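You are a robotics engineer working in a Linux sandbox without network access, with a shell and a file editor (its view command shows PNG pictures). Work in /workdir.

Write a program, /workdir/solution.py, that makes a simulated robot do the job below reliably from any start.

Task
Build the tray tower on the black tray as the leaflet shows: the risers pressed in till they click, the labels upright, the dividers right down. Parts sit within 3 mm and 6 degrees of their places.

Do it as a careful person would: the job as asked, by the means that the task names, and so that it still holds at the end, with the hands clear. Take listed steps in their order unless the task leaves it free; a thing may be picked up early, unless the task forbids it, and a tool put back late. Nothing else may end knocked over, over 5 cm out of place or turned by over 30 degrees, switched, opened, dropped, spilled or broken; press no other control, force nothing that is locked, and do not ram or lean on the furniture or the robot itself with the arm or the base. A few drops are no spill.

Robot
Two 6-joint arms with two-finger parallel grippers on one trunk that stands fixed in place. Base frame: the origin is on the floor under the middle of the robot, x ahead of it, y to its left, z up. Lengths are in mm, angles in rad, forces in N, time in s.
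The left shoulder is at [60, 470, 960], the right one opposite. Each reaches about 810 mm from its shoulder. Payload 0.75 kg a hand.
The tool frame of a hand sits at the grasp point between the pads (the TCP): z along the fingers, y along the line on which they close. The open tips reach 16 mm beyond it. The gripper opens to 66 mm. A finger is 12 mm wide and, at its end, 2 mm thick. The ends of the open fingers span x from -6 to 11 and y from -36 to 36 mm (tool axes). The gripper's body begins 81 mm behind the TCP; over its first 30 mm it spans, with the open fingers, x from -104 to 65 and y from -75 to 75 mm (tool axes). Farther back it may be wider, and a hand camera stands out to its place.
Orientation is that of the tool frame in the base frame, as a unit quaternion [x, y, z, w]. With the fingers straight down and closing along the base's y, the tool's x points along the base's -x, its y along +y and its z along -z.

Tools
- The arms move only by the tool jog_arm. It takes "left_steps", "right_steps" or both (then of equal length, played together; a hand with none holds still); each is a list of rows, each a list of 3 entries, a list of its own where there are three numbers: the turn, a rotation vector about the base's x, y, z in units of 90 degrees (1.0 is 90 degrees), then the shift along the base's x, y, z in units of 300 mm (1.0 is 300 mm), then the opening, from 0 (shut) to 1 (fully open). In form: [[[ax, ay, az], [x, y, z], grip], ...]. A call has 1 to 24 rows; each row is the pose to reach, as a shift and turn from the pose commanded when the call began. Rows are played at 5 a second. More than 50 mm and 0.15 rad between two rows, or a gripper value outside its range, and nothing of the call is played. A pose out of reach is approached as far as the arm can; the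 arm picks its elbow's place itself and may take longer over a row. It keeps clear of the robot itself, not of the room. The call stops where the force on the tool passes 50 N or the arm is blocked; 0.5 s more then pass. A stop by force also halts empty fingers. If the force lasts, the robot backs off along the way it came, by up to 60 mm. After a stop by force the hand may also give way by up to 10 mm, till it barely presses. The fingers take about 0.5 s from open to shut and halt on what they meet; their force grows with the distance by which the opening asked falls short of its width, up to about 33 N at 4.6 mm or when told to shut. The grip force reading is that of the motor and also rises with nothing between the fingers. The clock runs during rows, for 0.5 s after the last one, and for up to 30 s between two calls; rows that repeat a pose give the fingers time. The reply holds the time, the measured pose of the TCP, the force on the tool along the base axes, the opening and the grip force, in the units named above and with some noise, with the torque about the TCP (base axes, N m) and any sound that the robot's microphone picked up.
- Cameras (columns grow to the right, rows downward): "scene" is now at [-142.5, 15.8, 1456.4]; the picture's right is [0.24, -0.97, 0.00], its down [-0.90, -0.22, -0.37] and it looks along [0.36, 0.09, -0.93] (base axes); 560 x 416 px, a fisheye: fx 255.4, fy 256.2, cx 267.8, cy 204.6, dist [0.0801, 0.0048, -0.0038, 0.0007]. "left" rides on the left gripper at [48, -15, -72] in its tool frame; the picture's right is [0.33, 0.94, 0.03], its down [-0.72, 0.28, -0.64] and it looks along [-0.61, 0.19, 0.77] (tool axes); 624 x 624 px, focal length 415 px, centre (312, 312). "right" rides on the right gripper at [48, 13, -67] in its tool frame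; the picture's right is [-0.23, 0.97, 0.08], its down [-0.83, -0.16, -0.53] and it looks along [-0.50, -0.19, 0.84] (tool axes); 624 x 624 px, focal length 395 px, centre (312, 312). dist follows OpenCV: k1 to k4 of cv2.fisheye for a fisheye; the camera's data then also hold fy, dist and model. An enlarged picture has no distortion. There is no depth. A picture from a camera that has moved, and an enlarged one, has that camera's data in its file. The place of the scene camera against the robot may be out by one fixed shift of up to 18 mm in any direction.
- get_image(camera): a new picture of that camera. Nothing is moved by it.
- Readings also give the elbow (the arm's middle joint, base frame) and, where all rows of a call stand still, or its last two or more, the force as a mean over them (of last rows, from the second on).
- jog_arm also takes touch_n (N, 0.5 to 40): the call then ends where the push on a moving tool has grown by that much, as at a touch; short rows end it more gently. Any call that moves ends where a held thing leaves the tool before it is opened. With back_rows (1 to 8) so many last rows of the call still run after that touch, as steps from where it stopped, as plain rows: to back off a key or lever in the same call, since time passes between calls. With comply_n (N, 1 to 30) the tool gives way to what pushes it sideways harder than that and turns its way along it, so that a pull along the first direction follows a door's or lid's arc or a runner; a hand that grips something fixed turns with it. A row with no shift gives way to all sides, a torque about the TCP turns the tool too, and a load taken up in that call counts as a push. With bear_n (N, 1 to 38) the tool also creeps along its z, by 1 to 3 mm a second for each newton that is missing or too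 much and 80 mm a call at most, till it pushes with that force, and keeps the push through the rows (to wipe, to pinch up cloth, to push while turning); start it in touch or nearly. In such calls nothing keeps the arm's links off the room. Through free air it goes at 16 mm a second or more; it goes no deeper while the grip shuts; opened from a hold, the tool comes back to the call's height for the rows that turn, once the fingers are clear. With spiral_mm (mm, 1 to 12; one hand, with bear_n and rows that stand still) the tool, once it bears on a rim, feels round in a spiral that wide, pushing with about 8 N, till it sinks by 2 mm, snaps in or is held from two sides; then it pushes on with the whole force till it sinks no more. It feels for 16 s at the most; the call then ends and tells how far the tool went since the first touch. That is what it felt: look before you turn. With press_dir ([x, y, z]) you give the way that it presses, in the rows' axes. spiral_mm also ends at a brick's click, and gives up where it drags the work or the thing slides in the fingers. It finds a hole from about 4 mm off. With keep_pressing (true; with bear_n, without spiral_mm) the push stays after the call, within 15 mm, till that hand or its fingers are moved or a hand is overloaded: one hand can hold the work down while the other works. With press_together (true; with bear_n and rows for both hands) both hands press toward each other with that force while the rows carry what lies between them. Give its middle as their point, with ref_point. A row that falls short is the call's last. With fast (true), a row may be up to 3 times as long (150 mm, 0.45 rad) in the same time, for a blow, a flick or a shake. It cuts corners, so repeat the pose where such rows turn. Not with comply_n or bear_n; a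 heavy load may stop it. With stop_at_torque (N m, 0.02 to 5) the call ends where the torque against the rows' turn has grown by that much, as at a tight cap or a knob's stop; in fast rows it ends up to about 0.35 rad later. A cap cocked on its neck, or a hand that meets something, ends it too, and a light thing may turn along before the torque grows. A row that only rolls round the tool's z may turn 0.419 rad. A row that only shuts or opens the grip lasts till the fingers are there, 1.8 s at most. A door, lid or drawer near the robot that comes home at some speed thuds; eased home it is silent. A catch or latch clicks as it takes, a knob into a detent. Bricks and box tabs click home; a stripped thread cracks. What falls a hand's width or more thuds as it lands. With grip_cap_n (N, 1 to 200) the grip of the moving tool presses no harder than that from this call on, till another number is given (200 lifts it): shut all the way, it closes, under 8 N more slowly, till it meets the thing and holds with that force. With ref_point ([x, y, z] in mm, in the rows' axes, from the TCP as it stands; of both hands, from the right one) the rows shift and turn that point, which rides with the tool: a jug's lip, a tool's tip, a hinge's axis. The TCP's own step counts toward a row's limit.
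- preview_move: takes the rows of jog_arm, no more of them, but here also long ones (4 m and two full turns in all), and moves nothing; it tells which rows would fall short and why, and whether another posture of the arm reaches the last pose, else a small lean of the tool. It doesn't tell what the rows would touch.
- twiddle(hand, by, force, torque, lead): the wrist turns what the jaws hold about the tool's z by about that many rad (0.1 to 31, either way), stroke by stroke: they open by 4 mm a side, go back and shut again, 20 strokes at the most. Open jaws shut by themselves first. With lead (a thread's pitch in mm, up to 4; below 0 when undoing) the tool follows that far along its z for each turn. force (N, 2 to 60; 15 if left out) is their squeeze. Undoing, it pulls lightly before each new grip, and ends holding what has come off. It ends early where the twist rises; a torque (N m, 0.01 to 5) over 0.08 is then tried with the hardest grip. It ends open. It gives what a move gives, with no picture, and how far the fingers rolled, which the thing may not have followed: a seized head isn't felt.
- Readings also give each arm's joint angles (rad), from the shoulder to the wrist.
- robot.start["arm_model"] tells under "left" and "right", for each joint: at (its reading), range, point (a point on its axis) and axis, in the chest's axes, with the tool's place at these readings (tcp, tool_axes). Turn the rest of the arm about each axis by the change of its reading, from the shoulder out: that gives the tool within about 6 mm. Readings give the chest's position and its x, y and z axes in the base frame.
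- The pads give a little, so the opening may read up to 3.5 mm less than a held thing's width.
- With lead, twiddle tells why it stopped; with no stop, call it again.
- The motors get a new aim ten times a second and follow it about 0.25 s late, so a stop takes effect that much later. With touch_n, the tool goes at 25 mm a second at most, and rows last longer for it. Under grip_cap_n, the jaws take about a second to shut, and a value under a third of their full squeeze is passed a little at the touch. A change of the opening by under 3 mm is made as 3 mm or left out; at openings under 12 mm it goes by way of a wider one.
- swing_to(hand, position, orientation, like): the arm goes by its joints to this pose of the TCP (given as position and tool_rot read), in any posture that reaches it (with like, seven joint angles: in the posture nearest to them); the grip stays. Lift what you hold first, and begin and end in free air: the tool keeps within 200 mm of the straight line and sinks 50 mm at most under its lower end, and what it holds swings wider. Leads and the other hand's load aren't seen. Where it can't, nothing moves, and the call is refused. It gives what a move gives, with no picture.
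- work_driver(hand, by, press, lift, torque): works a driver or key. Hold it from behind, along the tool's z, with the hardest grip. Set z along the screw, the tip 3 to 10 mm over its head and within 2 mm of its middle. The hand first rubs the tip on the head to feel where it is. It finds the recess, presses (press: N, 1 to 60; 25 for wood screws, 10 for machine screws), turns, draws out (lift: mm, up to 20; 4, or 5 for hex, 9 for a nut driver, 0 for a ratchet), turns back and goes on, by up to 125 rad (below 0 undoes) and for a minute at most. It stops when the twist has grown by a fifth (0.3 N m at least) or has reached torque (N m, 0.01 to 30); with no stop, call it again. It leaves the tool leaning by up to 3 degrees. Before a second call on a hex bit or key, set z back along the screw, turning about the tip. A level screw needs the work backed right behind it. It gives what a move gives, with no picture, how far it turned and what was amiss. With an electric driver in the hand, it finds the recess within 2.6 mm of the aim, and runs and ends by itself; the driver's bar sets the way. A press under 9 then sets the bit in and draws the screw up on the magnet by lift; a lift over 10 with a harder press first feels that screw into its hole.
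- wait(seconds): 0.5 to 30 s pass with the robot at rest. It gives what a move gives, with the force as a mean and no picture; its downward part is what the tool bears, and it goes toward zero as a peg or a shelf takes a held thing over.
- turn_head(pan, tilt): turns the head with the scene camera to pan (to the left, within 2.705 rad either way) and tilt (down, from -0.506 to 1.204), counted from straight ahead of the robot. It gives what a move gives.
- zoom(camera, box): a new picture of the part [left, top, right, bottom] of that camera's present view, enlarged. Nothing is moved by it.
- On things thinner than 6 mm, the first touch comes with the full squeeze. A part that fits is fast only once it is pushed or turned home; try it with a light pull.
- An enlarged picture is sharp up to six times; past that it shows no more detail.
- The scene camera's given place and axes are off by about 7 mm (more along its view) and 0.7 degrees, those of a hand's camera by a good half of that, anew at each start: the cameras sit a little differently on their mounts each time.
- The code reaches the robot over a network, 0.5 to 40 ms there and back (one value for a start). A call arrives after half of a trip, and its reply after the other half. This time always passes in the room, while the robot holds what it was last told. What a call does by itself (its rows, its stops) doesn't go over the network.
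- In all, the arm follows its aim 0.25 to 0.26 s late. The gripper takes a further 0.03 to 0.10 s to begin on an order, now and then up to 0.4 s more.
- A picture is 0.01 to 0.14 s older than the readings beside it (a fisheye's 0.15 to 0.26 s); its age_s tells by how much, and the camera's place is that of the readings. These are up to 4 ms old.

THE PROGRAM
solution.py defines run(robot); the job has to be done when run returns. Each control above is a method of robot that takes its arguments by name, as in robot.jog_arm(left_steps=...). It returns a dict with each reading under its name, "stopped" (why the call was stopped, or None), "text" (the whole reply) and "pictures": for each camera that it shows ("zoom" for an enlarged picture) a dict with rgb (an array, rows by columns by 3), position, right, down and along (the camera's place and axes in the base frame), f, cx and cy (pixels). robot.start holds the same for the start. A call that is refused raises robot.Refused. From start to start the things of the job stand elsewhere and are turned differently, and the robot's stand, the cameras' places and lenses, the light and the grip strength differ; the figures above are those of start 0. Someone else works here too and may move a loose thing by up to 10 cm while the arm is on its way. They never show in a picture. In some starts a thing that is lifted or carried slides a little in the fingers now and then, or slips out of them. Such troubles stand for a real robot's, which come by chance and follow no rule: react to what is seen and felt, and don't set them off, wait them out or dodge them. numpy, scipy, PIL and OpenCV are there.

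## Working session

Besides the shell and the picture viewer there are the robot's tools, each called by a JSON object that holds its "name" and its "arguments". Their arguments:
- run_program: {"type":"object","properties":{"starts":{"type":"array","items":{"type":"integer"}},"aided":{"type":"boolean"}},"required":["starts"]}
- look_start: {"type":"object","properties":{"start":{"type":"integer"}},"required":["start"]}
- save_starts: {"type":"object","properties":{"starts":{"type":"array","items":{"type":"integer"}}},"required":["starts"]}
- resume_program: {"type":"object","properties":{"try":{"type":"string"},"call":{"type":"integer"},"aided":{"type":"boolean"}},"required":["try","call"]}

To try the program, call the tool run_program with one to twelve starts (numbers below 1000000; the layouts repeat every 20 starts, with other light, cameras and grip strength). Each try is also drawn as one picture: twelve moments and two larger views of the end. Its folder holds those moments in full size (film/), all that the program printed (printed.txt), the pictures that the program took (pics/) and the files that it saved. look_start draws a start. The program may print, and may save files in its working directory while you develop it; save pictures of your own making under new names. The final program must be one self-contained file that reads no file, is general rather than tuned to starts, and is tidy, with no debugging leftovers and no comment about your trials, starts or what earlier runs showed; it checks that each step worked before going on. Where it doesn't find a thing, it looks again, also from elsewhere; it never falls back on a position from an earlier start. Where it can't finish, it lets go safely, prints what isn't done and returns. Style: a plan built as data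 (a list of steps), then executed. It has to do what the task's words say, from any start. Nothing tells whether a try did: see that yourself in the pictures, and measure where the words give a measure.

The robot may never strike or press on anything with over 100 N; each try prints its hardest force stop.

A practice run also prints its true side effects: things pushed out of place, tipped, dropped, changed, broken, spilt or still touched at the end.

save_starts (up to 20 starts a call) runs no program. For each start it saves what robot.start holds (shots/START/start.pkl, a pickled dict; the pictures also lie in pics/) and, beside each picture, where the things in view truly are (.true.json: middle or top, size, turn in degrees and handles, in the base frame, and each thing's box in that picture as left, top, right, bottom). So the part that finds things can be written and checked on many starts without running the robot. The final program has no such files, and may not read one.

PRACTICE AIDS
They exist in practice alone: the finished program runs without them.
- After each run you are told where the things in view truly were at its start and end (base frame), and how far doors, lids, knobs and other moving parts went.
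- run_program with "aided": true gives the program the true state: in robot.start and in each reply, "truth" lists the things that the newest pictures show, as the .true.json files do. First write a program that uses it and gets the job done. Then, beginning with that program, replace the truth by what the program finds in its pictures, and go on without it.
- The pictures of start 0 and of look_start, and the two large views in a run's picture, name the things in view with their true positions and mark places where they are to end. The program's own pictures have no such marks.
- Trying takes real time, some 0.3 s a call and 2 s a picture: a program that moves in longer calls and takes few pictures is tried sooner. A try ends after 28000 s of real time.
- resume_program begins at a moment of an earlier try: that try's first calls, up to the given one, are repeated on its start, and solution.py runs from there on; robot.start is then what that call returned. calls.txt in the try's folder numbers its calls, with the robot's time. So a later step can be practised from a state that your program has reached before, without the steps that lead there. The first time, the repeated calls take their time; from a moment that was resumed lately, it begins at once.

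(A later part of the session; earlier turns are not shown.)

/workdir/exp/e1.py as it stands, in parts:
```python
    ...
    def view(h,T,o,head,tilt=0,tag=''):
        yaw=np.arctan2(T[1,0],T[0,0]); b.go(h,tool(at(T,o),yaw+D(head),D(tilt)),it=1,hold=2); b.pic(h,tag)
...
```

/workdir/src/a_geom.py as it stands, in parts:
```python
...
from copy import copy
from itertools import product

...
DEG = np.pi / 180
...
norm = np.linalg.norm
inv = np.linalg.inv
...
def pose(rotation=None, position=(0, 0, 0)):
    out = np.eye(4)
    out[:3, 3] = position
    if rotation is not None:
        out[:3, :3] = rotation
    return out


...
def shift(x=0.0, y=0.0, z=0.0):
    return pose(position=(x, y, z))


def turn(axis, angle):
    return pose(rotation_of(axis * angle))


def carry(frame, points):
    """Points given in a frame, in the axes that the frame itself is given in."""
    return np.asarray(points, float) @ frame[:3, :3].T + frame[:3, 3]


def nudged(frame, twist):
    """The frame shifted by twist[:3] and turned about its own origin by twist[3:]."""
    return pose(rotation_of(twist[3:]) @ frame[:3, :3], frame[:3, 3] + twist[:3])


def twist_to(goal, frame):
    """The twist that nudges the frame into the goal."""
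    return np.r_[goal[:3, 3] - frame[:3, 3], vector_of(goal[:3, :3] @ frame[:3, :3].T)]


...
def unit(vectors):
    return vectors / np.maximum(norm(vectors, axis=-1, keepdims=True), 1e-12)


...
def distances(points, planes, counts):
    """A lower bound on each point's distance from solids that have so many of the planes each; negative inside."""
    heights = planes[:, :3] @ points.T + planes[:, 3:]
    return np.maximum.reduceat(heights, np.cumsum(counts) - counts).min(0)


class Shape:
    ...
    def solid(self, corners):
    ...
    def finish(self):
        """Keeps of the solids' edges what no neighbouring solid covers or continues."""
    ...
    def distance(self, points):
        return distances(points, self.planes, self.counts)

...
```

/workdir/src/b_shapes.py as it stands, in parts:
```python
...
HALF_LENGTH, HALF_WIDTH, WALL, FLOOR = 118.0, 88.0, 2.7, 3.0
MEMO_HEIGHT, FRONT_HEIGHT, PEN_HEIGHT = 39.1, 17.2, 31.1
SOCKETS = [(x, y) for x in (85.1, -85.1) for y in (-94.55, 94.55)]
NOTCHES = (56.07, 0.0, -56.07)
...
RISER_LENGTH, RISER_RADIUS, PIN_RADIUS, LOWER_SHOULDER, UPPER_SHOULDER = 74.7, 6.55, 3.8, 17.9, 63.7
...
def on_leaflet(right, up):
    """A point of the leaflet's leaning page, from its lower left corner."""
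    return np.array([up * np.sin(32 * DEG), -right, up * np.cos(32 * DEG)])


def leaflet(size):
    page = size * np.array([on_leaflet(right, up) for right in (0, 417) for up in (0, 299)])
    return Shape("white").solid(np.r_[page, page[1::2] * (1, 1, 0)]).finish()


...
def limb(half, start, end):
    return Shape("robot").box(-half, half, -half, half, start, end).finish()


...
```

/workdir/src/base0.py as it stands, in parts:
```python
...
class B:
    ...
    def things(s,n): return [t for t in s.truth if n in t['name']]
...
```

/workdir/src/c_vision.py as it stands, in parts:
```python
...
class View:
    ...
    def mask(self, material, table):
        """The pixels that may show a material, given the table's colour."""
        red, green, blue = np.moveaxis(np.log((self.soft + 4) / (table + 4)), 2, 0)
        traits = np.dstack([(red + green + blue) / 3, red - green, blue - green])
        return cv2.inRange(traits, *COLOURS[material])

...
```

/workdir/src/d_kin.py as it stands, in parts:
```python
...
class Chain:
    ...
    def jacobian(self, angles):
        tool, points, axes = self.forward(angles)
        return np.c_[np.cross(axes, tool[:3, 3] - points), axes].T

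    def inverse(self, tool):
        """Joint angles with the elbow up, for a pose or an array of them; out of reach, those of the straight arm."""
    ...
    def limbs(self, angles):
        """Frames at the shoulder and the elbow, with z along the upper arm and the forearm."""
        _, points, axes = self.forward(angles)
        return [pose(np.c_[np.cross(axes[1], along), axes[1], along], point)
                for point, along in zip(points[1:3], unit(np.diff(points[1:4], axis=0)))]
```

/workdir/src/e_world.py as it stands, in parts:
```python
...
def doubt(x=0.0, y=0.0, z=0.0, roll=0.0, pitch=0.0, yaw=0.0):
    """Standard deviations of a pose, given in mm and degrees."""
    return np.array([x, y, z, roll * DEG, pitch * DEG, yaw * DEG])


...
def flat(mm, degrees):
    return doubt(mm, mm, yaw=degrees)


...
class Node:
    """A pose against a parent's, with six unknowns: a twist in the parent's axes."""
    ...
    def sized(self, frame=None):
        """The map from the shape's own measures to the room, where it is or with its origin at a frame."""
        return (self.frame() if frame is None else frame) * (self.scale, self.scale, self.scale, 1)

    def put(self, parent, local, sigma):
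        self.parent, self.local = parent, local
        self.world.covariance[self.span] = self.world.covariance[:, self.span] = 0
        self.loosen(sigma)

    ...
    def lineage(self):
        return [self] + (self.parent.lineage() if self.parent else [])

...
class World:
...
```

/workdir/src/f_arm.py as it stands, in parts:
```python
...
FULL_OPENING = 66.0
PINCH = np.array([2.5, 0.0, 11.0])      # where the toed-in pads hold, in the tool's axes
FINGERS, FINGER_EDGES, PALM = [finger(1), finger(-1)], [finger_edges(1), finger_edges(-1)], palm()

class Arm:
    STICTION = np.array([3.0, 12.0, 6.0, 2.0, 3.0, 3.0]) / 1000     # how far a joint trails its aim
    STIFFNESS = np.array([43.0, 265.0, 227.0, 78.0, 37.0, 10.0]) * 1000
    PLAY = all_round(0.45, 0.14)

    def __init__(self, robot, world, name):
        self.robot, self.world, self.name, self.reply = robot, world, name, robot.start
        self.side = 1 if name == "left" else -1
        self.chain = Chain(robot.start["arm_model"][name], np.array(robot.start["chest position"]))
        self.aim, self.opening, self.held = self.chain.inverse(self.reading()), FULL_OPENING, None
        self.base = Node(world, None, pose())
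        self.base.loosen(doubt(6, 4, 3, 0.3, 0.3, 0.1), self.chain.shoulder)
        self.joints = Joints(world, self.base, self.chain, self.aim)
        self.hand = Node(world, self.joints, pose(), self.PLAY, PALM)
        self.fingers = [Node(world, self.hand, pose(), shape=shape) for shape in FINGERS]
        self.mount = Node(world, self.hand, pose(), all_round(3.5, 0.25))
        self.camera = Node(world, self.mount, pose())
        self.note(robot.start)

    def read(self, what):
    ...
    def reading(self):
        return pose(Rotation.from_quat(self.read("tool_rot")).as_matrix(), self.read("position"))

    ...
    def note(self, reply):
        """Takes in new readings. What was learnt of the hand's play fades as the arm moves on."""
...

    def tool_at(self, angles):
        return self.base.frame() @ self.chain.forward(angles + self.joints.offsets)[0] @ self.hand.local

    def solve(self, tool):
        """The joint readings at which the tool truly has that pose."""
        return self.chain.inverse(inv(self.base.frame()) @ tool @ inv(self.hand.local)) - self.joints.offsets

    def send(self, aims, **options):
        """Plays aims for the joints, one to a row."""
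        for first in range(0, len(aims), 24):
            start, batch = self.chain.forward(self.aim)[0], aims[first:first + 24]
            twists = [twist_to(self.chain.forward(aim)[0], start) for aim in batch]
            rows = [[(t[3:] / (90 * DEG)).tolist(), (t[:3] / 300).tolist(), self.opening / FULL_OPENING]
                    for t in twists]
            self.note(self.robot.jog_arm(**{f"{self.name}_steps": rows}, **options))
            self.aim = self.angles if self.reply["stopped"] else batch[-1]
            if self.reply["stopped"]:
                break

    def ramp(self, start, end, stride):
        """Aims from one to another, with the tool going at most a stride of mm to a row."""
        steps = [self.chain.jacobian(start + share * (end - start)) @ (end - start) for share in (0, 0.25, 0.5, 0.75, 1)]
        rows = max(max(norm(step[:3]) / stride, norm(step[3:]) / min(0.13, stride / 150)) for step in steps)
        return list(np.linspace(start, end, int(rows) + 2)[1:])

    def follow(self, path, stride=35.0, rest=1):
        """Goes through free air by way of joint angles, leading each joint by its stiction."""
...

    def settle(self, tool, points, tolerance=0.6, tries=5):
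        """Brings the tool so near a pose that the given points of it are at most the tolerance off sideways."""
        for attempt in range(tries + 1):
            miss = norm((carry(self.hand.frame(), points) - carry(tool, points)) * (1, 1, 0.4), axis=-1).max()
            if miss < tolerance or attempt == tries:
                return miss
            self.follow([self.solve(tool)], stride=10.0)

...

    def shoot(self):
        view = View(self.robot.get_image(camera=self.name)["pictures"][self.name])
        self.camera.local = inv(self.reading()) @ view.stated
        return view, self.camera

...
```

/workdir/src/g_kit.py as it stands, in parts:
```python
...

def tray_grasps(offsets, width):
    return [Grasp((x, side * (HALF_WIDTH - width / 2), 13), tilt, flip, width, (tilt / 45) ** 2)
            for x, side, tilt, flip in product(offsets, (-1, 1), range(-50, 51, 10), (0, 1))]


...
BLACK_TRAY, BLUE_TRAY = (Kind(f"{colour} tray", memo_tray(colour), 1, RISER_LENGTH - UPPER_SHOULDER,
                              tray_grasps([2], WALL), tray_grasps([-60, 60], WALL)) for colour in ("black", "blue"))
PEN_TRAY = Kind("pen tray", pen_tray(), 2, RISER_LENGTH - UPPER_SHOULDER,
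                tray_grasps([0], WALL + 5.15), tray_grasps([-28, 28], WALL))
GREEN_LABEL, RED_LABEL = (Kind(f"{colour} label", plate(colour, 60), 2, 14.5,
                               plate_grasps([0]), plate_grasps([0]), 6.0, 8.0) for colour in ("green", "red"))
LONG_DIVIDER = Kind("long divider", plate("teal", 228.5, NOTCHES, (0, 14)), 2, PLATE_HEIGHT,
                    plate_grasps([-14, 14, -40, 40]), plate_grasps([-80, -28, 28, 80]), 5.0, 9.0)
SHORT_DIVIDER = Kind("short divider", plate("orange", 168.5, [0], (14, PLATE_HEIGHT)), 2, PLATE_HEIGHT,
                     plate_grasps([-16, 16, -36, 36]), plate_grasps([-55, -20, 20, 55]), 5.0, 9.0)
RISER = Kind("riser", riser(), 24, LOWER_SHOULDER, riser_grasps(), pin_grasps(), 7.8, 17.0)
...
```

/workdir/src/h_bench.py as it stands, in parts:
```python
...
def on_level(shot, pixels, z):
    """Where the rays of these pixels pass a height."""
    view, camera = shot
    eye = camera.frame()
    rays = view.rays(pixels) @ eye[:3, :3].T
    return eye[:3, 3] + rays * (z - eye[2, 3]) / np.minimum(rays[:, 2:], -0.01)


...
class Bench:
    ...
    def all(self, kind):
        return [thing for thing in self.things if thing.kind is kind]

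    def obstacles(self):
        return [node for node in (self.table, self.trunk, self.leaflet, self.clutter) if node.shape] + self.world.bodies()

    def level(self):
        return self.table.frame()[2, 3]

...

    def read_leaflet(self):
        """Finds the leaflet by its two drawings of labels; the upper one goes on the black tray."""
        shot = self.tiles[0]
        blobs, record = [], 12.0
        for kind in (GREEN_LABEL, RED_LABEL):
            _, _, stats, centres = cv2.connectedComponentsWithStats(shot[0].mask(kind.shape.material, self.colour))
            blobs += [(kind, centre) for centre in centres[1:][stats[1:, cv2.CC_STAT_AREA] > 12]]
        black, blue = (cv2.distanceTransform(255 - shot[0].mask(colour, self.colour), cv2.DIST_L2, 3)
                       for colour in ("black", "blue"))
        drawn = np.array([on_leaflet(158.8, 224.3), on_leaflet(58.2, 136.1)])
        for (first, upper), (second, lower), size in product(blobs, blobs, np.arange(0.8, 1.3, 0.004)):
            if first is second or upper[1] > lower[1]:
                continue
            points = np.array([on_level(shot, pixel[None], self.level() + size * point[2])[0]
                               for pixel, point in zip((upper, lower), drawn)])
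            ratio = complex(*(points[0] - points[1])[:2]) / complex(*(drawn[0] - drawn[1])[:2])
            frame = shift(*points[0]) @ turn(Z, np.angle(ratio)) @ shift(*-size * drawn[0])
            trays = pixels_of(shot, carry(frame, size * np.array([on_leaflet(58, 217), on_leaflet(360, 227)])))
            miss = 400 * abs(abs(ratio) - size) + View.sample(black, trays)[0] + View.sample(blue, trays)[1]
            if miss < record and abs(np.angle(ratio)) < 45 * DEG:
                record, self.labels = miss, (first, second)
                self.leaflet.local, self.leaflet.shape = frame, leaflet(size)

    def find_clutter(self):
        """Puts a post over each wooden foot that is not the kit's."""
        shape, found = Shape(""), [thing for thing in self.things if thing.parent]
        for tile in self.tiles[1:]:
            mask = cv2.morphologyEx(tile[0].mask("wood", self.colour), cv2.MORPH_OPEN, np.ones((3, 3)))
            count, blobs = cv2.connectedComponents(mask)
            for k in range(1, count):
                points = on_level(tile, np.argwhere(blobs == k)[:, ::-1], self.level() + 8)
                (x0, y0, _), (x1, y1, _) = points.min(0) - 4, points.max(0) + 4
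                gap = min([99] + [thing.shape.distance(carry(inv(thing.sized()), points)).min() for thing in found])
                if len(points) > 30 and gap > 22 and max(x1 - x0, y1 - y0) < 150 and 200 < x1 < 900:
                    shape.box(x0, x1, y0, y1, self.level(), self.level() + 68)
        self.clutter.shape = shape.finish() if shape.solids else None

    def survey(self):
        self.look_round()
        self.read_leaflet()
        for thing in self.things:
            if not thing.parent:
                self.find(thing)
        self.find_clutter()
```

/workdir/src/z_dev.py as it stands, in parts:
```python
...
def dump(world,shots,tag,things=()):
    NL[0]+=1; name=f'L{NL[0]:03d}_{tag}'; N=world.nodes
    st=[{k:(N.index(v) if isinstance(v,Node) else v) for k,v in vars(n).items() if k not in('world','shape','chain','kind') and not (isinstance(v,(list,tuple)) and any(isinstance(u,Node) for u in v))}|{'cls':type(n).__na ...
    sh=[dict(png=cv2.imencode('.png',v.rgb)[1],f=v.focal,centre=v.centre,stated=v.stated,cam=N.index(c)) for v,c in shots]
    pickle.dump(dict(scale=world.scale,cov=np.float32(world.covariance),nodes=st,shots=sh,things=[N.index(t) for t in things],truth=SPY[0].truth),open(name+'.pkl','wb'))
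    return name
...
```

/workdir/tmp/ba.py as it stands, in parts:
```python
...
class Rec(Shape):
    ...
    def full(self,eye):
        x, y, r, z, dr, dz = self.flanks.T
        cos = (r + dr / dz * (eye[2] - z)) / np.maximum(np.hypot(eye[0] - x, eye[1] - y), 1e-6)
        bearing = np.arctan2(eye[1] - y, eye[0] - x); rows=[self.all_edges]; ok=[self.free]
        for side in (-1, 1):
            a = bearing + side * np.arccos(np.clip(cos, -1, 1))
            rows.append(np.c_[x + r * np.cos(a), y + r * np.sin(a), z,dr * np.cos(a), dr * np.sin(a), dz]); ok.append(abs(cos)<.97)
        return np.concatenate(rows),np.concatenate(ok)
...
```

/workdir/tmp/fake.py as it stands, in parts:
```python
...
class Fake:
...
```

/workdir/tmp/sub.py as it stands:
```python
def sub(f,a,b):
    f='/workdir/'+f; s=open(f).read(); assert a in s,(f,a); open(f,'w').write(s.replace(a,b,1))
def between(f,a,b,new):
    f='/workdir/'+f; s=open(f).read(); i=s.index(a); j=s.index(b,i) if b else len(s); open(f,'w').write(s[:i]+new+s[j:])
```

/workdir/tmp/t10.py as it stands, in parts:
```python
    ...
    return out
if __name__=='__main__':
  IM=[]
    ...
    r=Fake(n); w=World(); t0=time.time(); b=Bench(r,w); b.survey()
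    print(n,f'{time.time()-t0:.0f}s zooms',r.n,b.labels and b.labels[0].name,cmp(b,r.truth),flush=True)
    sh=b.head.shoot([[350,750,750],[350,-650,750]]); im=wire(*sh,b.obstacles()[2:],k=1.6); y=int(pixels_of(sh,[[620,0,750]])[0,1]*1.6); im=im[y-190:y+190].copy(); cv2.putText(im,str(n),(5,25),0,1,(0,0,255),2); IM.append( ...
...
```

View /workdir/tmp/a.png

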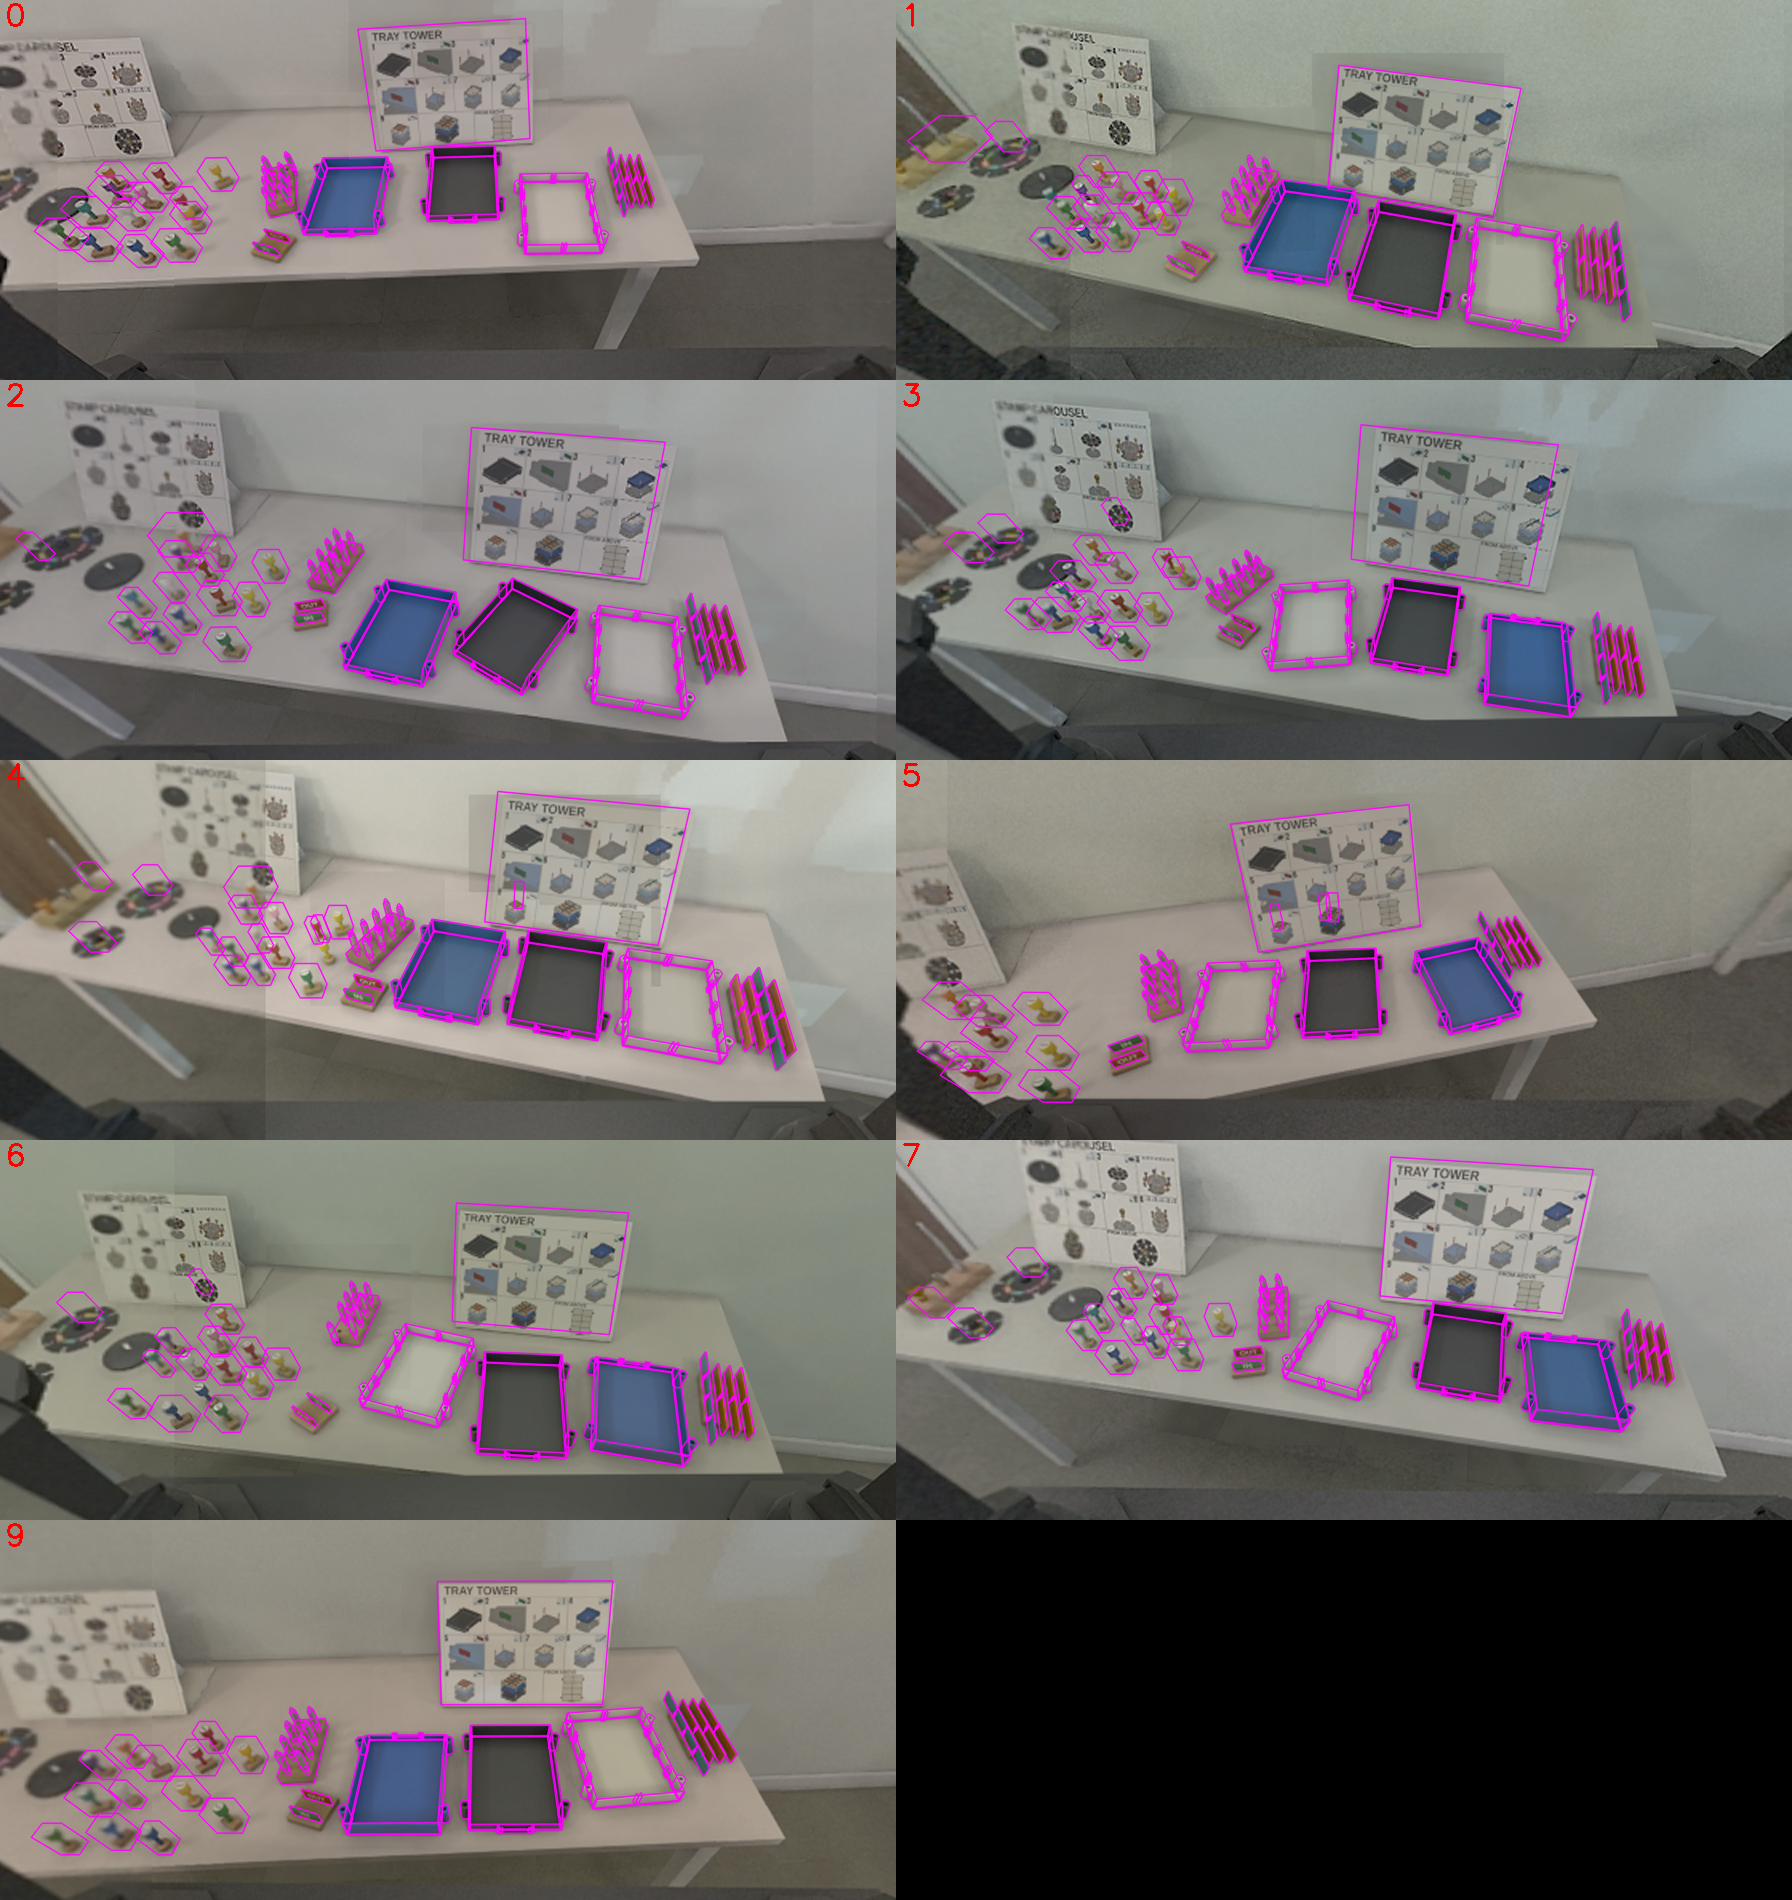

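```bash
cd /workdir && PYTHONPATH=tmp python - <<'E'
from sub import *
f='src/h_bench.py'
between(f,'    def read_leaflet','    def find_clutter','''    def patches(self, view, material):
        _, _, stats, centres = cv2.connectedComponentsWithStats(view.mask(material, self.colour))
        return centres[1:][stats[1:, cv2.CC_STAT_AREA] > 12]

    def read_leaflet(self):
        """Finds the leaflet by its drawings of the two labels and the blue tray; the upper label comes first."""
        shot, record = self.tiles[0], 12.0
        drawn = np.array([on_leaflet(158.8, 224.3), on_leaflet(58.2, 136.1), on_leaflet(359.5, 227.0)])
        outline = (drawn - drawn.mean(0)) @ (1, 1j, 0)
        for labels in permutations((GREEN_LABEL, RED_LABEL)):
            patches = [self.patches(shot[0], kind.shape.material) for kind in (*labels, BLUE_TRAY)]
            for *pixels, size in product(*patches, np.arange(0.8, 1.3, 0.005)):
                points = on_level(shot, np.array(pixels), self.level() + size * drawn[:, 2:])
                seen = (points - points.mean(0)) @ (1, 1j, 0)
                yaw = np.angle(np.vdot(outline, seen))
                miss = norm(seen - size * np.exp(1j * yaw) * outline)
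                if miss < record and abs(yaw) < 45 * DEG:
                    record, self.labels, self.leaflet.shape = miss, labels, leaflet(size)
                    self.leaflet.local = shift(*points.mean(0)) @ turn(Z, yaw) @ shift(*-size * drawn.mean(0))

''')
sub('src/a_geom.py','import product','import permutations, product')
sub(f,'''                gap = min([99] + [thing.shape.distance(carry(inv(thing.sized()), points)).min() for thing in found])
                if len(points) > 30 and gap > 22 and''','''                apart = all(thing.shape.distance(carry(inv(thing.sized()), points)).min() > 4 + 3 * thing.kind.raised
                            for thing in found)
                if apart and len(points) > 30 and''')

f='src/f_arm.py'
sub(f,'''

class Arm:''','''
LIMBS = [limb(45, 60, 330), limb(36, -30, 300)]


class Trouble(Exception):
    """Something went otherwise than planned."""


class Arm:''')
sub(f,'''        self.note(robot.start)
''','''        self.limbs = [Node(world, self.base, pose(), shape=shape) for shape in LIMBS]
        self.limits = self.chain.limits.copy()
        self.limits[[2, 4], 0] = self.chain.crank + 0.15, 0.15       # a straight elbow or wrist can't be steered
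        self.note(robot.start)
''')
sub(f,'''/ 2)

    def tool_at''','''/ 2)
        for node, frame in zip(self.limbs, self.chain.limbs(angles + self.joints.offsets)):
            node.local = frame

    def strain(self, angles):
        """How awkward postures are; endless beyond the joints' limits."""
        spare = np.minimum(angles - self.limits[:, 0], self.limits[:, 1] - angles)
        cost = 5 * (np.maximum((0.3, 0.3, 0.7, 0.4, 0.5, 0.4) - spare, 0) ** 2).sum(-1)
        return np.where(spare.min(-1) > 0.08, cost + 0.12 * angles[..., 3] ** 2 + 0.02 * angles[..., 5] ** 2, np.inf)

    def tool_at''')
between(f,'''            self.note(self.robot.jog_arm''','    def ramp','''            try:
                self.note(self.robot.jog_arm(**{f"{self.name}_steps": rows}))
            except self.robot.Refused as refusal:
                raise Trouble(f"a move of the {self.name} arm was refused: {refusal}") from refusal
            self.aim = self.angles if self.reply["stopped"] else batch[-1]
            self.clicked |= "heard: snap" in self.reply["text"]
            if self.reply["stopped"]:
                raise Trouble(f"the {self.name} arm was stopped: {self.reply['stopped']}")

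''')
sub(f,"def send(self, aims, **options)","def send(self, aims)")
sub(f,"        self.aim, self.opening, self.held = self.chain.inverse(self.reading()), FULL_OPENING, None\n","        self.aim, self.opening = self.chain.inverse(self.reading()), FULL_OPENING\n        self.held, self.clicked = None, False\n")
between(f,'    def settle','    def shoot','''    def glide(self, tool, stride=12.0, rest=1):
        """Goes straight to a pose nearby."""
        start = self.hand.frame()
        twist = twist_to(tool, start)
        shares = np.linspace(0, 1, int(norm(twist[:3]) / 15) + 2)[1:]
        self.follow([self.solve(nudged(start, share * twist)) for share in shares], stride, rest)

    def settle(self, tool, points, tolerance, tries=4):
        """Brings the tool so near a pose that the given points of it are at most the tolerance off sideways."""
        for _ in range(tries):
            if norm((carry(self.hand.frame(), points) - carry(tool, points)) * (1, 1, 0.5), axis=-1).max() < tolerance:
                break
            self.follow([self.solve(tool)], 10.0)

    def bear(self, tool, force):
        """Aims for a pose, and so far beyond it that the soft joints push down there with a force."""
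        angles = self.solve(tool)
        lead = np.clip((self.solve(shift(z=-1) @ tool) - angles) / 0.0005, -1, 1) * self.STICTION
        wrench = np.r_[-Z, np.cross(tool[:3, :3] @ PINCH, -Z)] * force
        aim = angles + lead + self.chain.jacobian(angles + self.joints.offsets).T @ wrench / self.STIFFNESS
        self.send(self.ramp(self.aim, aim, 6.0))

    def press(self, tool, limit):
        """Pushes straight down to a pose, harder where it sticks, up to limit(height left) newtons or a click."""
        def offset():
            return carry(self.hand.frame(), PINCH) - carry(tool, PINCH)

        force, trim, step, self.clicked = 0.0, np.zeros(3), 3.0, False
        for _ in range(40):
            height = offset()[2]
            self.bear(shift(*trim + (height - step) * Z) @ tool, force)
            gained, height = height - offset()[2], offset()[2]
            if self.clicked or height < -5 or (gained < 0.8 and force >= limit(height)):
                break
            trim = np.clip(trim - 0.7 * offset() * (1, 1, 0), -3 - force / 2, 3 + force / 2)
            force = np.clip(force + (2.5 + force / 8 if gained < 0.8 else (step - gained) / 2), 0, limit(height))
            step = np.clip(2 * gained, 1.0, 4.0)
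        self.send(self.ramp(self.aim, self.angles, 15.0))

    def grip(self, opening):
        self.opening = float(opening)
        self.send([self.aim] * 3)

''')
E
cat > src/i_plan.py <<'E'


# ---------------------------------------------------------------------------
# Where an arm has room, and which grasps take a part to its place
# ---------------------------------------------------------------------------

HOVER = 45.0

Stance = namedtuple("Stance", "cost turn")
Hold = namedtuple("Hold", "arm grasp")
NO_STANCE = Stance(np.inf, None)


def hand_shapes(tool, opening):
    """The shapes of a hand, each with its frame and the mm that it must keep off things."""
    return [(PALM, tool, 3.0)] + [(shape, tool @ shift(y=side * opening / 2), 0.0) for shape, side in zip(FINGERS, (1, -1))]


class Room:
    """Shapes at frames, for asking how near an arm would come to them."""
    SIGHT = 15.0

    def __init__(self, placed):
        self.points = np.concatenate([carry(frame, shape.wires) for shape, frame in placed if shape.radius < 600])
        self.planes = np.concatenate([shape.planes @ inv(frame) * norm(frame[:, 0]) for shape, frame in placed])
        self.counts = np.concatenate([shape.counts for shape, _ in placed])

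    def gap(self, shape, frame):
        points = carry(inv(frame), self.points[abs(self.points[:, 1] - carry(frame, shape.middle)[1]) < shape.radius + 25])
        points = points[((points > shape.low - self.SIGHT) & (points < shape.high + self.SIGHT)).all(1)]
        return min(distances(carry(frame, shape.corners), self.planes, self.counts).min(),
                   shape.distance(points).min(initial=self.SIGHT))

    def hand_gap(self, tool, opening):
        return min(self.gap(shape, frame) - margin for shape, frame, margin in hand_shapes(tool, opening))

    def arm_gap(self, arm, angles, opening, held=None):
        tool = arm.tool_at(angles)
        gaps = [self.hand_gap(tool, opening)]
        if gaps[0] > 0:
            gaps += [self.gap(shape, frame) - 3 for shape, frame in zip(LIMBS, arm.chain.limbs(angles))]
            gaps += [self.gap(held.shape, held.sized(tool @ held.local))] if held else []
        return min(gaps)

    def stance(self, arm, tools, opening, retreats):
        """The best of several poses of the tool, each with the poses by which the tool comes and goes."""
        angles = arm.solve(np.stack([tools] + retreats, 1))
        strains, best = arm.strain(angles).mean(1), NO_STANCE
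        for k in np.argsort(strains):
            if strains[k] >= best.cost - 0.05:
                break
            gap = self.arm_gap(arm, angles[k, 0], opening)
            if gap > 0 and all(self.arm_gap(arm, retreat, opening) > 0 for retreat in angles[k, 1:]):
                best = min(best, Stance(strains[k] + max(0, 5 - gap) / 10, k), key=lambda stance: stance.cost)
        return best

    def passable(self, arm, start, end, ends):
        """Whether the arm has room to spare from one posture to another; near the ends of its way, less will do."""
        postures = arm.ramp(start, end, 18.0)
        for k in np.random.default_rng(0).permutation(len(postures)):
            spare = min(11.0, norm(arm.tool_at(postures[k])[:3, 3] - ends, axis=1).min() / 3 - 6)
            if self.arm_gap(arm, postures[k], arm.opening, arm.held) < spare:
                return False
        return True

    def way(self, arm, goal):
        """Postures that lead to the goal: straight, or by way of one or two that are higher and drawn in."""
        tools = [arm.hand.frame(), arm.tool_at(goal)]
        ends, random = np.array(tools)[:, :3, 3], np.random.default_rng(0)

        def aside(tool, rise, back):
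            return arm.solve(shift(*rise * Z - back * unit((tool[:3, 3] - arm.chain.shoulder) * (1, 1, 0))) @ tool)

        ways = [[]]
        for rise, back in sorted(product((0, 35, 70, 110, 160, 220), (0, 50, 110, 180)), key=sum)[1:]:
            first, last = (aside(tool, rise, back) for tool in tools)
            ways += [[first], [last], [aside(arm.tool_at((arm.angles + goal) / 2), rise, back)], [first, last]]
        for _ in range(150):
            rises, backs = random.uniform(0, 220, 3), random.uniform(-30, (100, 250, 100))
            middle = aside(arm.tool_at(arm.angles + random.uniform(0, 1, 6) * (goal - arm.angles)), rises[1], backs[1])
            ways.append([aside(tools[0], rises[0], backs[0]), middle, aside(tools[1], rises[2], backs[2])])
        for way in ways:
            if all(np.isfinite(arm.strain(via)) for via in way) and all(
                    self.passable(arm, *leg, ends) for leg in zip([arm.angles] + way, way + [goal])):
                return way + [goal]
        raise Trouble(f"the {arm.name} arm finds no free way")


class Planner:
    HANDOVER = 2.0

    def __init__(self, bench, arms):
        self.bench, self.world, self.arms = bench, bench.world, arms
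        self.matches = {}

    def room(self, *absent):
        """The room without the given nodes and all that hangs on them."""
        return Room([(node.shape, node.sized()) for node in self.bench.obstacles()
                     if not set(absent) & set(node.lineage())])

    def still_room(self, *absent):
        return self.room(*[arm.base for arm in self.arms], *absent)

    @staticmethod
    def from_above(room, arm, frames, grip, opening):
        """The best stance for a tool that has the pose grip against a part, which may have any of the frames."""
        tools = frames @ grip
        return room.stance(arm, tools, opening, [shift(z=height) @ tools for height in (HOVER / 3, HOVER)])

    def match(self, part, given, taken):
        """The turn of the part's look-alike frame that gives two hands the most room on it, and that room."""
        key = (given, taken)
        if key not in self.matches:
            giver = given.frame(part.scale)
            room = Room([(shape, frame) for shape, frame, _ in hand_shapes(giver, given.opening)])
            turns = [pose(), turn(Z, np.pi)][:len(part.kind.turns)]
            spin = min(turns, key=lambda spin: (spin @ taken.frame(part.scale))[:3, 2] @ giver[:3, 2])
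            taker = spin @ taken.frame(part.scale)
            gap = room.hand_gap(taker, taken.opening)
            if gap > 0:
                gap = min(gap, room.hand_gap(taker @ shift(z=-20), taken.opening),
                          room.hand_gap(shift(*20 * giver[:3, 2]) @ taker, taken.opening),
                          2 * Room([(part.shape, part.sized(pose()))]).hand_gap(taker, taken.opening))
            self.matches[key] = spin, gap
        return self.matches[key]

    def meeting(self, room, part, giver, taker):
        """The cost and the giver's pose of the best handover, low over the tower."""
        spin, gap = self.match(part, giver.grasp, taker.grasp)
        if gap < 4:
            return NO_STANCE
        grips = giver.grasp.frame(part.scale), spin @ taker.grasp.frame(part.scale)
        up, left = -unit(grips[0][:3, 2] + grips[1][:3, 2]), giver.arm.side * unit(grips[1][:3, 2] - grips[0][:3, 2])
        centred = inv(pose(np.c_[np.cross(left, up), left, up], grips[0][:3, 3]))
        tower = self.bench.all(BLACK_TRAY)[0].frame()[:3, 3]
        choices = np.array(list(product((-140, -70, 0), (-60, 0, 60), (110, 160, 220, 290), (-20, 0, 20), (0, -20))))
        frames = np.array([shift(tower[0] + x, y, tower[2] + z) @ turn(Z, yaw * DEG) @ turn(Y, pitch * DEG) @ centred
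                           for x, y, z, yaw, pitch in choices])
        postures = [np.stack([hold.arm.solve(frames @ grip @ shift(z=-back)) for back in (0, HOVER)], 1)
                    for hold, grip in zip((giver, taker), grips)]
        costs = (giver.arm.strain(postures[0]) + taker.arm.strain(postures[1])).mean(1) / 2
        costs += (choices[:, 2] - choices[:, 0] + abs(choices[:, 1] - tower[1])) / 600
        for k in np.argsort(costs)[:np.isfinite(costs).sum()]:
            if room.gap(part.shape, part.sized(frames[k])) > 12 and all(
                    room.arm_gap(hold.arm, angles[k, 0], hold.grasp.opening) > 10
                    for hold, angles in zip((giver, taker), postures)):
                return Stance(costs[k] + max(0, 10 - gap) / 10, frames[k] @ grips[0])
        return NO_STANCE

    def route(self, part, place):
        """The cost of taking a part to a place, and the holds, one after another, each with its stance.

        Holds are the nodes of a graph. Its edges get hopeful costs first and are checked as they turn up on
        the cheapest path.
        """
        grasps, turns = list(part.kind.grasps), part.kind.turns
        holds = [Hold(arm, grasp) for arm in self.arms for grasp in grasps]
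        holds += [Hold(arm, PresentGrasp(arm)) for arm in self.arms if arm.held is part]
        source, sink, held = len(holds), len(holds) + 1, len(holds) % 2
        room, bare = self.still_room(), self.still_room(part)
        ends = {source: (room, part.frame() @ turns), sink: (bare, place @ turns)}

        def hope(hold, end):
            return hold.arm.strain(hold.arm.solve(ends[end][1] @ hold.grasp.frame(part.scale))).min()

        def check(before, after):
            if before == source and held:
                return Stance(0.0, None)
            if before in ends or after in ends:
                (space, frames), hold = ends[max(before, after)], holds[min(before, after)]
                return self.from_above(space, hold.arm, frames, hold.grasp.frame(part.scale), hold.grasp.opening)
            return self.meeting(bare, part, holds[before], holds[after])

        sides, own = np.array([(hold.arm.side, hold.grasp.cost + 0.01) for hold in holds]).T
        fixed = np.full((sink + 1, sink + 1), np.inf)
        fixed[:source, :source] = np.where(sides != sides[:, None], self.HANDOVER + own, np.inf)
        fixed[:source, sink] = [0.01 if hold.grasp.seats else np.inf for hold in holds]
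        fixed[source, held * (source - 1):source] = own[held * (source - 1):]
        costs, stances = fixed.copy(), {}
        costs[:source, :source] += 0.5
        costs[:source, sink] += [hope(hold, sink) for hold in holds]
        costs[source, :source] += [0 if held else hope(hold, source) for hold in holds]
        while True:
            totals, before = dijkstra(costs, indices=source, return_predecessors=True)
            if np.isinf(totals[sink]):
                return np.inf, []
            edges = [(before[sink], sink)]
            while edges[0][0] != source:
                edges.insert(0, (before[edges[0][0]], edges[0][0]))
            edge = next((edge for edge in [edges[-1]] + edges if edge not in stances), None)
            if edge is None:
                return totals[sink], [(holds[min(after, before) if after == sink else after], stances[before, after])
                                      for before, after in edges]
            stances[edge] = check(*edge)
            costs[edge] = fixed[edge] + stances[edge].cost
E
PYTHONPATH=tmp python - <<'E'
from sub import *
sub('src/g_kit.py','''

def tray_grasps''','''

class PresentGrasp(Grasp):
    """The grasp that an arm truly has on its part."""

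    def __init__(self, arm):
        grip = inv(arm.held.local)
        super().__init__(carry(grip, PINCH) / arm.held.scale, 0, 0, arm.grasp.width, seats=arm.grasp.seats)
        self.rotation = grip[:3, :3]


def tray_grasps''')
E
cat > src/k_job.py <<'E'


# ---------------------------------------------------------------------------
# The plan
# ---------------------------------------------------------------------------

Step = namedtuple("Step", "kind base seat")


def tower_plan(labels):
    """The leaflet's steps: a kind of part, the tray that takes it, and its place in that tray's axes."""
    across, steps = turn(Z, np.pi / 2), []
    for tray, label, next_tray in zip((BLACK_TRAY, BLUE_TRAY), labels, (BLUE_TRAY, PEN_TRAY)):
        steps.append(Step(label, tray, shift(-HALF_LENGTH - 2.0, 0, FLOOR) @ across))
        steps += [Step(RISER, tray, shift(x, y, MEMO_HEIGHT - LOWER_SHOULDER)) for x, y in SOCKETS]
        steps.append(Step(next_tray, tray, shift(z=MEMO_HEIGHT + UPPER_SHOULDER - LOWER_SHOULDER)))
    steps.append(Step(LONG_DIVIDER, PEN_TRAY, shift(z=FLOOR)))
    return steps + [Step(SHORT_DIVIDER, PEN_TRAY, shift(x, 0, FLOOR) @ across) for x in NOTCHES]
E
cat > tmp/t12.py <<'E'
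from fake import *
def setup(n):
    f=f'/workdir/data/bench{n}.pkl'; r=Fake(n); w=World(); A=[Arm(r,w,s) for s in('left','right')]; b=Bench(r,w)
    if not os.path.exists(f):
        for a in A: a.base.local=shift(z=-3000)
        b.survey(); b.read_leaflet(); pickle.dump((w.scale,b.table.local,[t.local if t.parent else None for t in b.things],b.leaflet.local,b.leaflet.shape.low[1]/-417,[c for c,_ in b.clutter.shape.solids],b.labels[0].name),open(f,'wb'))
        return setup(n)
    w.scale,b.table.local,L,b.leaflet.local,sz,C,l=pickle.load(open(f,'rb')); b.leaflet.shape=leaflet(sz); s=Shape('')
    for c in C: s.solid(c)
    b.clutter.shape=s.finish(); b.labels=(GREEN_LABEL,RED_LABEL)[::1 if 'green' in l else -1]
    for t,l in zip(b.things,L):
        if l is not None: t.put(b.table,l,flat(1,1))
    return w,A,b
def gs(h):
    R=h.grasp.rotation; return f"{h.arm.name[0]}{np.arctan2(R[0,2],-R[2,2])/DEG:.0f}{'f' if R[1,1]<0 else ''}@{h.grasp.point[2] if h.grasp.width>10 else h.grasp.point[0]+h.grasp.point[1]:.0f}"
if __name__=='__main__':
  for n in map(int,sys.argv[1:]):
    w,A,b=setup(n); P=Planner(b,A); out=[]; t0=time.time()
    for st in tower_plan(b.labels):
        base=b.all(st.base)[0]; place=base.frame()@pose(st.seat[:3,:3],st.seat[:3,3]*w.scale)
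        c=sorted([t for t in b.all(st.kind) if t.parent and not t.fitted],key=lambda t:norm(t.middle()-[60,470*np.sign(t.middle()[1]),0]))
        if not c: continue
        t1=time.time(); cost,legs=P.route(c[0],place); out.append(f"{st.kind.name[:3]} {cost:.1f} "+'>'.join(gs(h) for h,_ in legs[:-1])+(f'({time.time()-t1:.0f}s)' if time.time()-t1>3 else ''))
        c[0].put(base,st.seat,doubt()); c[0].fitted=True
    print(n,f'{time.time()-t0:.0f}s',' | '.join(out),flush=True)
E
cd tmp; export OMP_NUM_THREADS=1 OPENBLAS_NUM_THREADS=1; (timeout 500 python t12.py 1 4 & timeout 500 python t12.py 14 19; wait)
```

```text
1 16s red 0.3 l0f@0 | ris inf (15s) | ris 0.2 l21@54 | ris 0.2 l28@54 | ris 0.0 l0@54 | blu 0.2 l10@89 | gre 0.5 l0@0 | ris 2.0 l56@54 | ris 0.2 l28@54 | ris 0.2 l28@54 | ris 0.1 l14@54 | pen 0.2 r-10@-84 | lon 0.5 r-20@14 | sho 0.6 r-20@16 | sho 0.6 r-20@16 | sho 0.6 r0@-16
14 26s gre 0.5 l20f@0 | ris 1.3 l49@54 | ris 0.1 l14@54 | ris 0.5 l28@54 | ris 0.1 l7@54 | blu 0.0 l0@89 | red 0.3 l0f@0 | ris 0.9 l49@54 | ris 0.1 l14@54 | ris 0.3 l35@54 | ris 0.2 l14@54 | pen 0.8 r20@-84 | lon 1.7 r30@-40 | sho inf (24s) | sho 1.7 r-30f@36 | sho 0.6 r-30f@16Traceback (most recent call last):
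  File "/workdir/tmp/t12.py", line 23, in <module>
    t1=time.time(); cost,legs=P.route(c[0],place); out.append(f"{st.kind.name[:3]} {cost:.1f} "+'>'.join(gs(h) for h,_ in legs[:-1])+(f'({time.time()-t1:.0f}s)' if time.time()-t1>3 else ''))
                              ~~~~~~~^^^^^^^^^^^^
  File "/workdir/src/i_plan.py", line 194, in route
    stances[edge] = check(*edge)
                    ~~~~~^^^^^^^
  File "/workdir/src/i_plan.py", line 172, in check
    return self.meeting(bare, part, holds[before], holds[after])
           ~~~~~~~~~~~~^^^^^^^^^^^^^^^^^^^^^^^^^^^^^^^^^^^^^^^^^
  File "/workdir/src/i_plan.py", line 134, in meeting
    centred = inv(pose(np.c_[np.cross(left, up), left, up], grips[0][:3, 3]))
    ainv = _umath_linalg.inv(a, signature=signature)
    raise LinAlgError("Singular matrix")
numpy.linalg.LinAlgError: Singular matrix
Traceback (most recent call last):
  File "/workdir/tmp/t12.py", line 23, in <module>
    t1=time.time(); cost,legs=P.route(c[0],place); out.append(f"{st.kind.name[:3]} {cost:.1f} "+'>'.join(gs(h) for h,_ in legs[:-1])+(f'({time.time()-t1:.0f}s)' if time.time()-t1>3 else ''))
                              ~~~~~~~^^^^^^^^^^^^
  File "/workdir/src/i_plan.py", line 194, in route
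    stances[edge] = check(*edge)
                    ~~~~~^^^^^^^
  File "/workdir/src/i_plan.py", line 172, in check
    return self.meeting(bare, part, holds[before], holds[after])
           ~~~~~~~~~~~~^^^^^^^^^^^^^^^^^^^^^^^^^^^^^^^^^^^^^^^^^
  File "/workdir/src/i_plan.py", line 134, in meeting
    centred = inv(pose(np.c_[np.cross(left, up), left, up], grips[0][:3, 3]))
numpy.linalg.LinAlgError: Singular matrix
```

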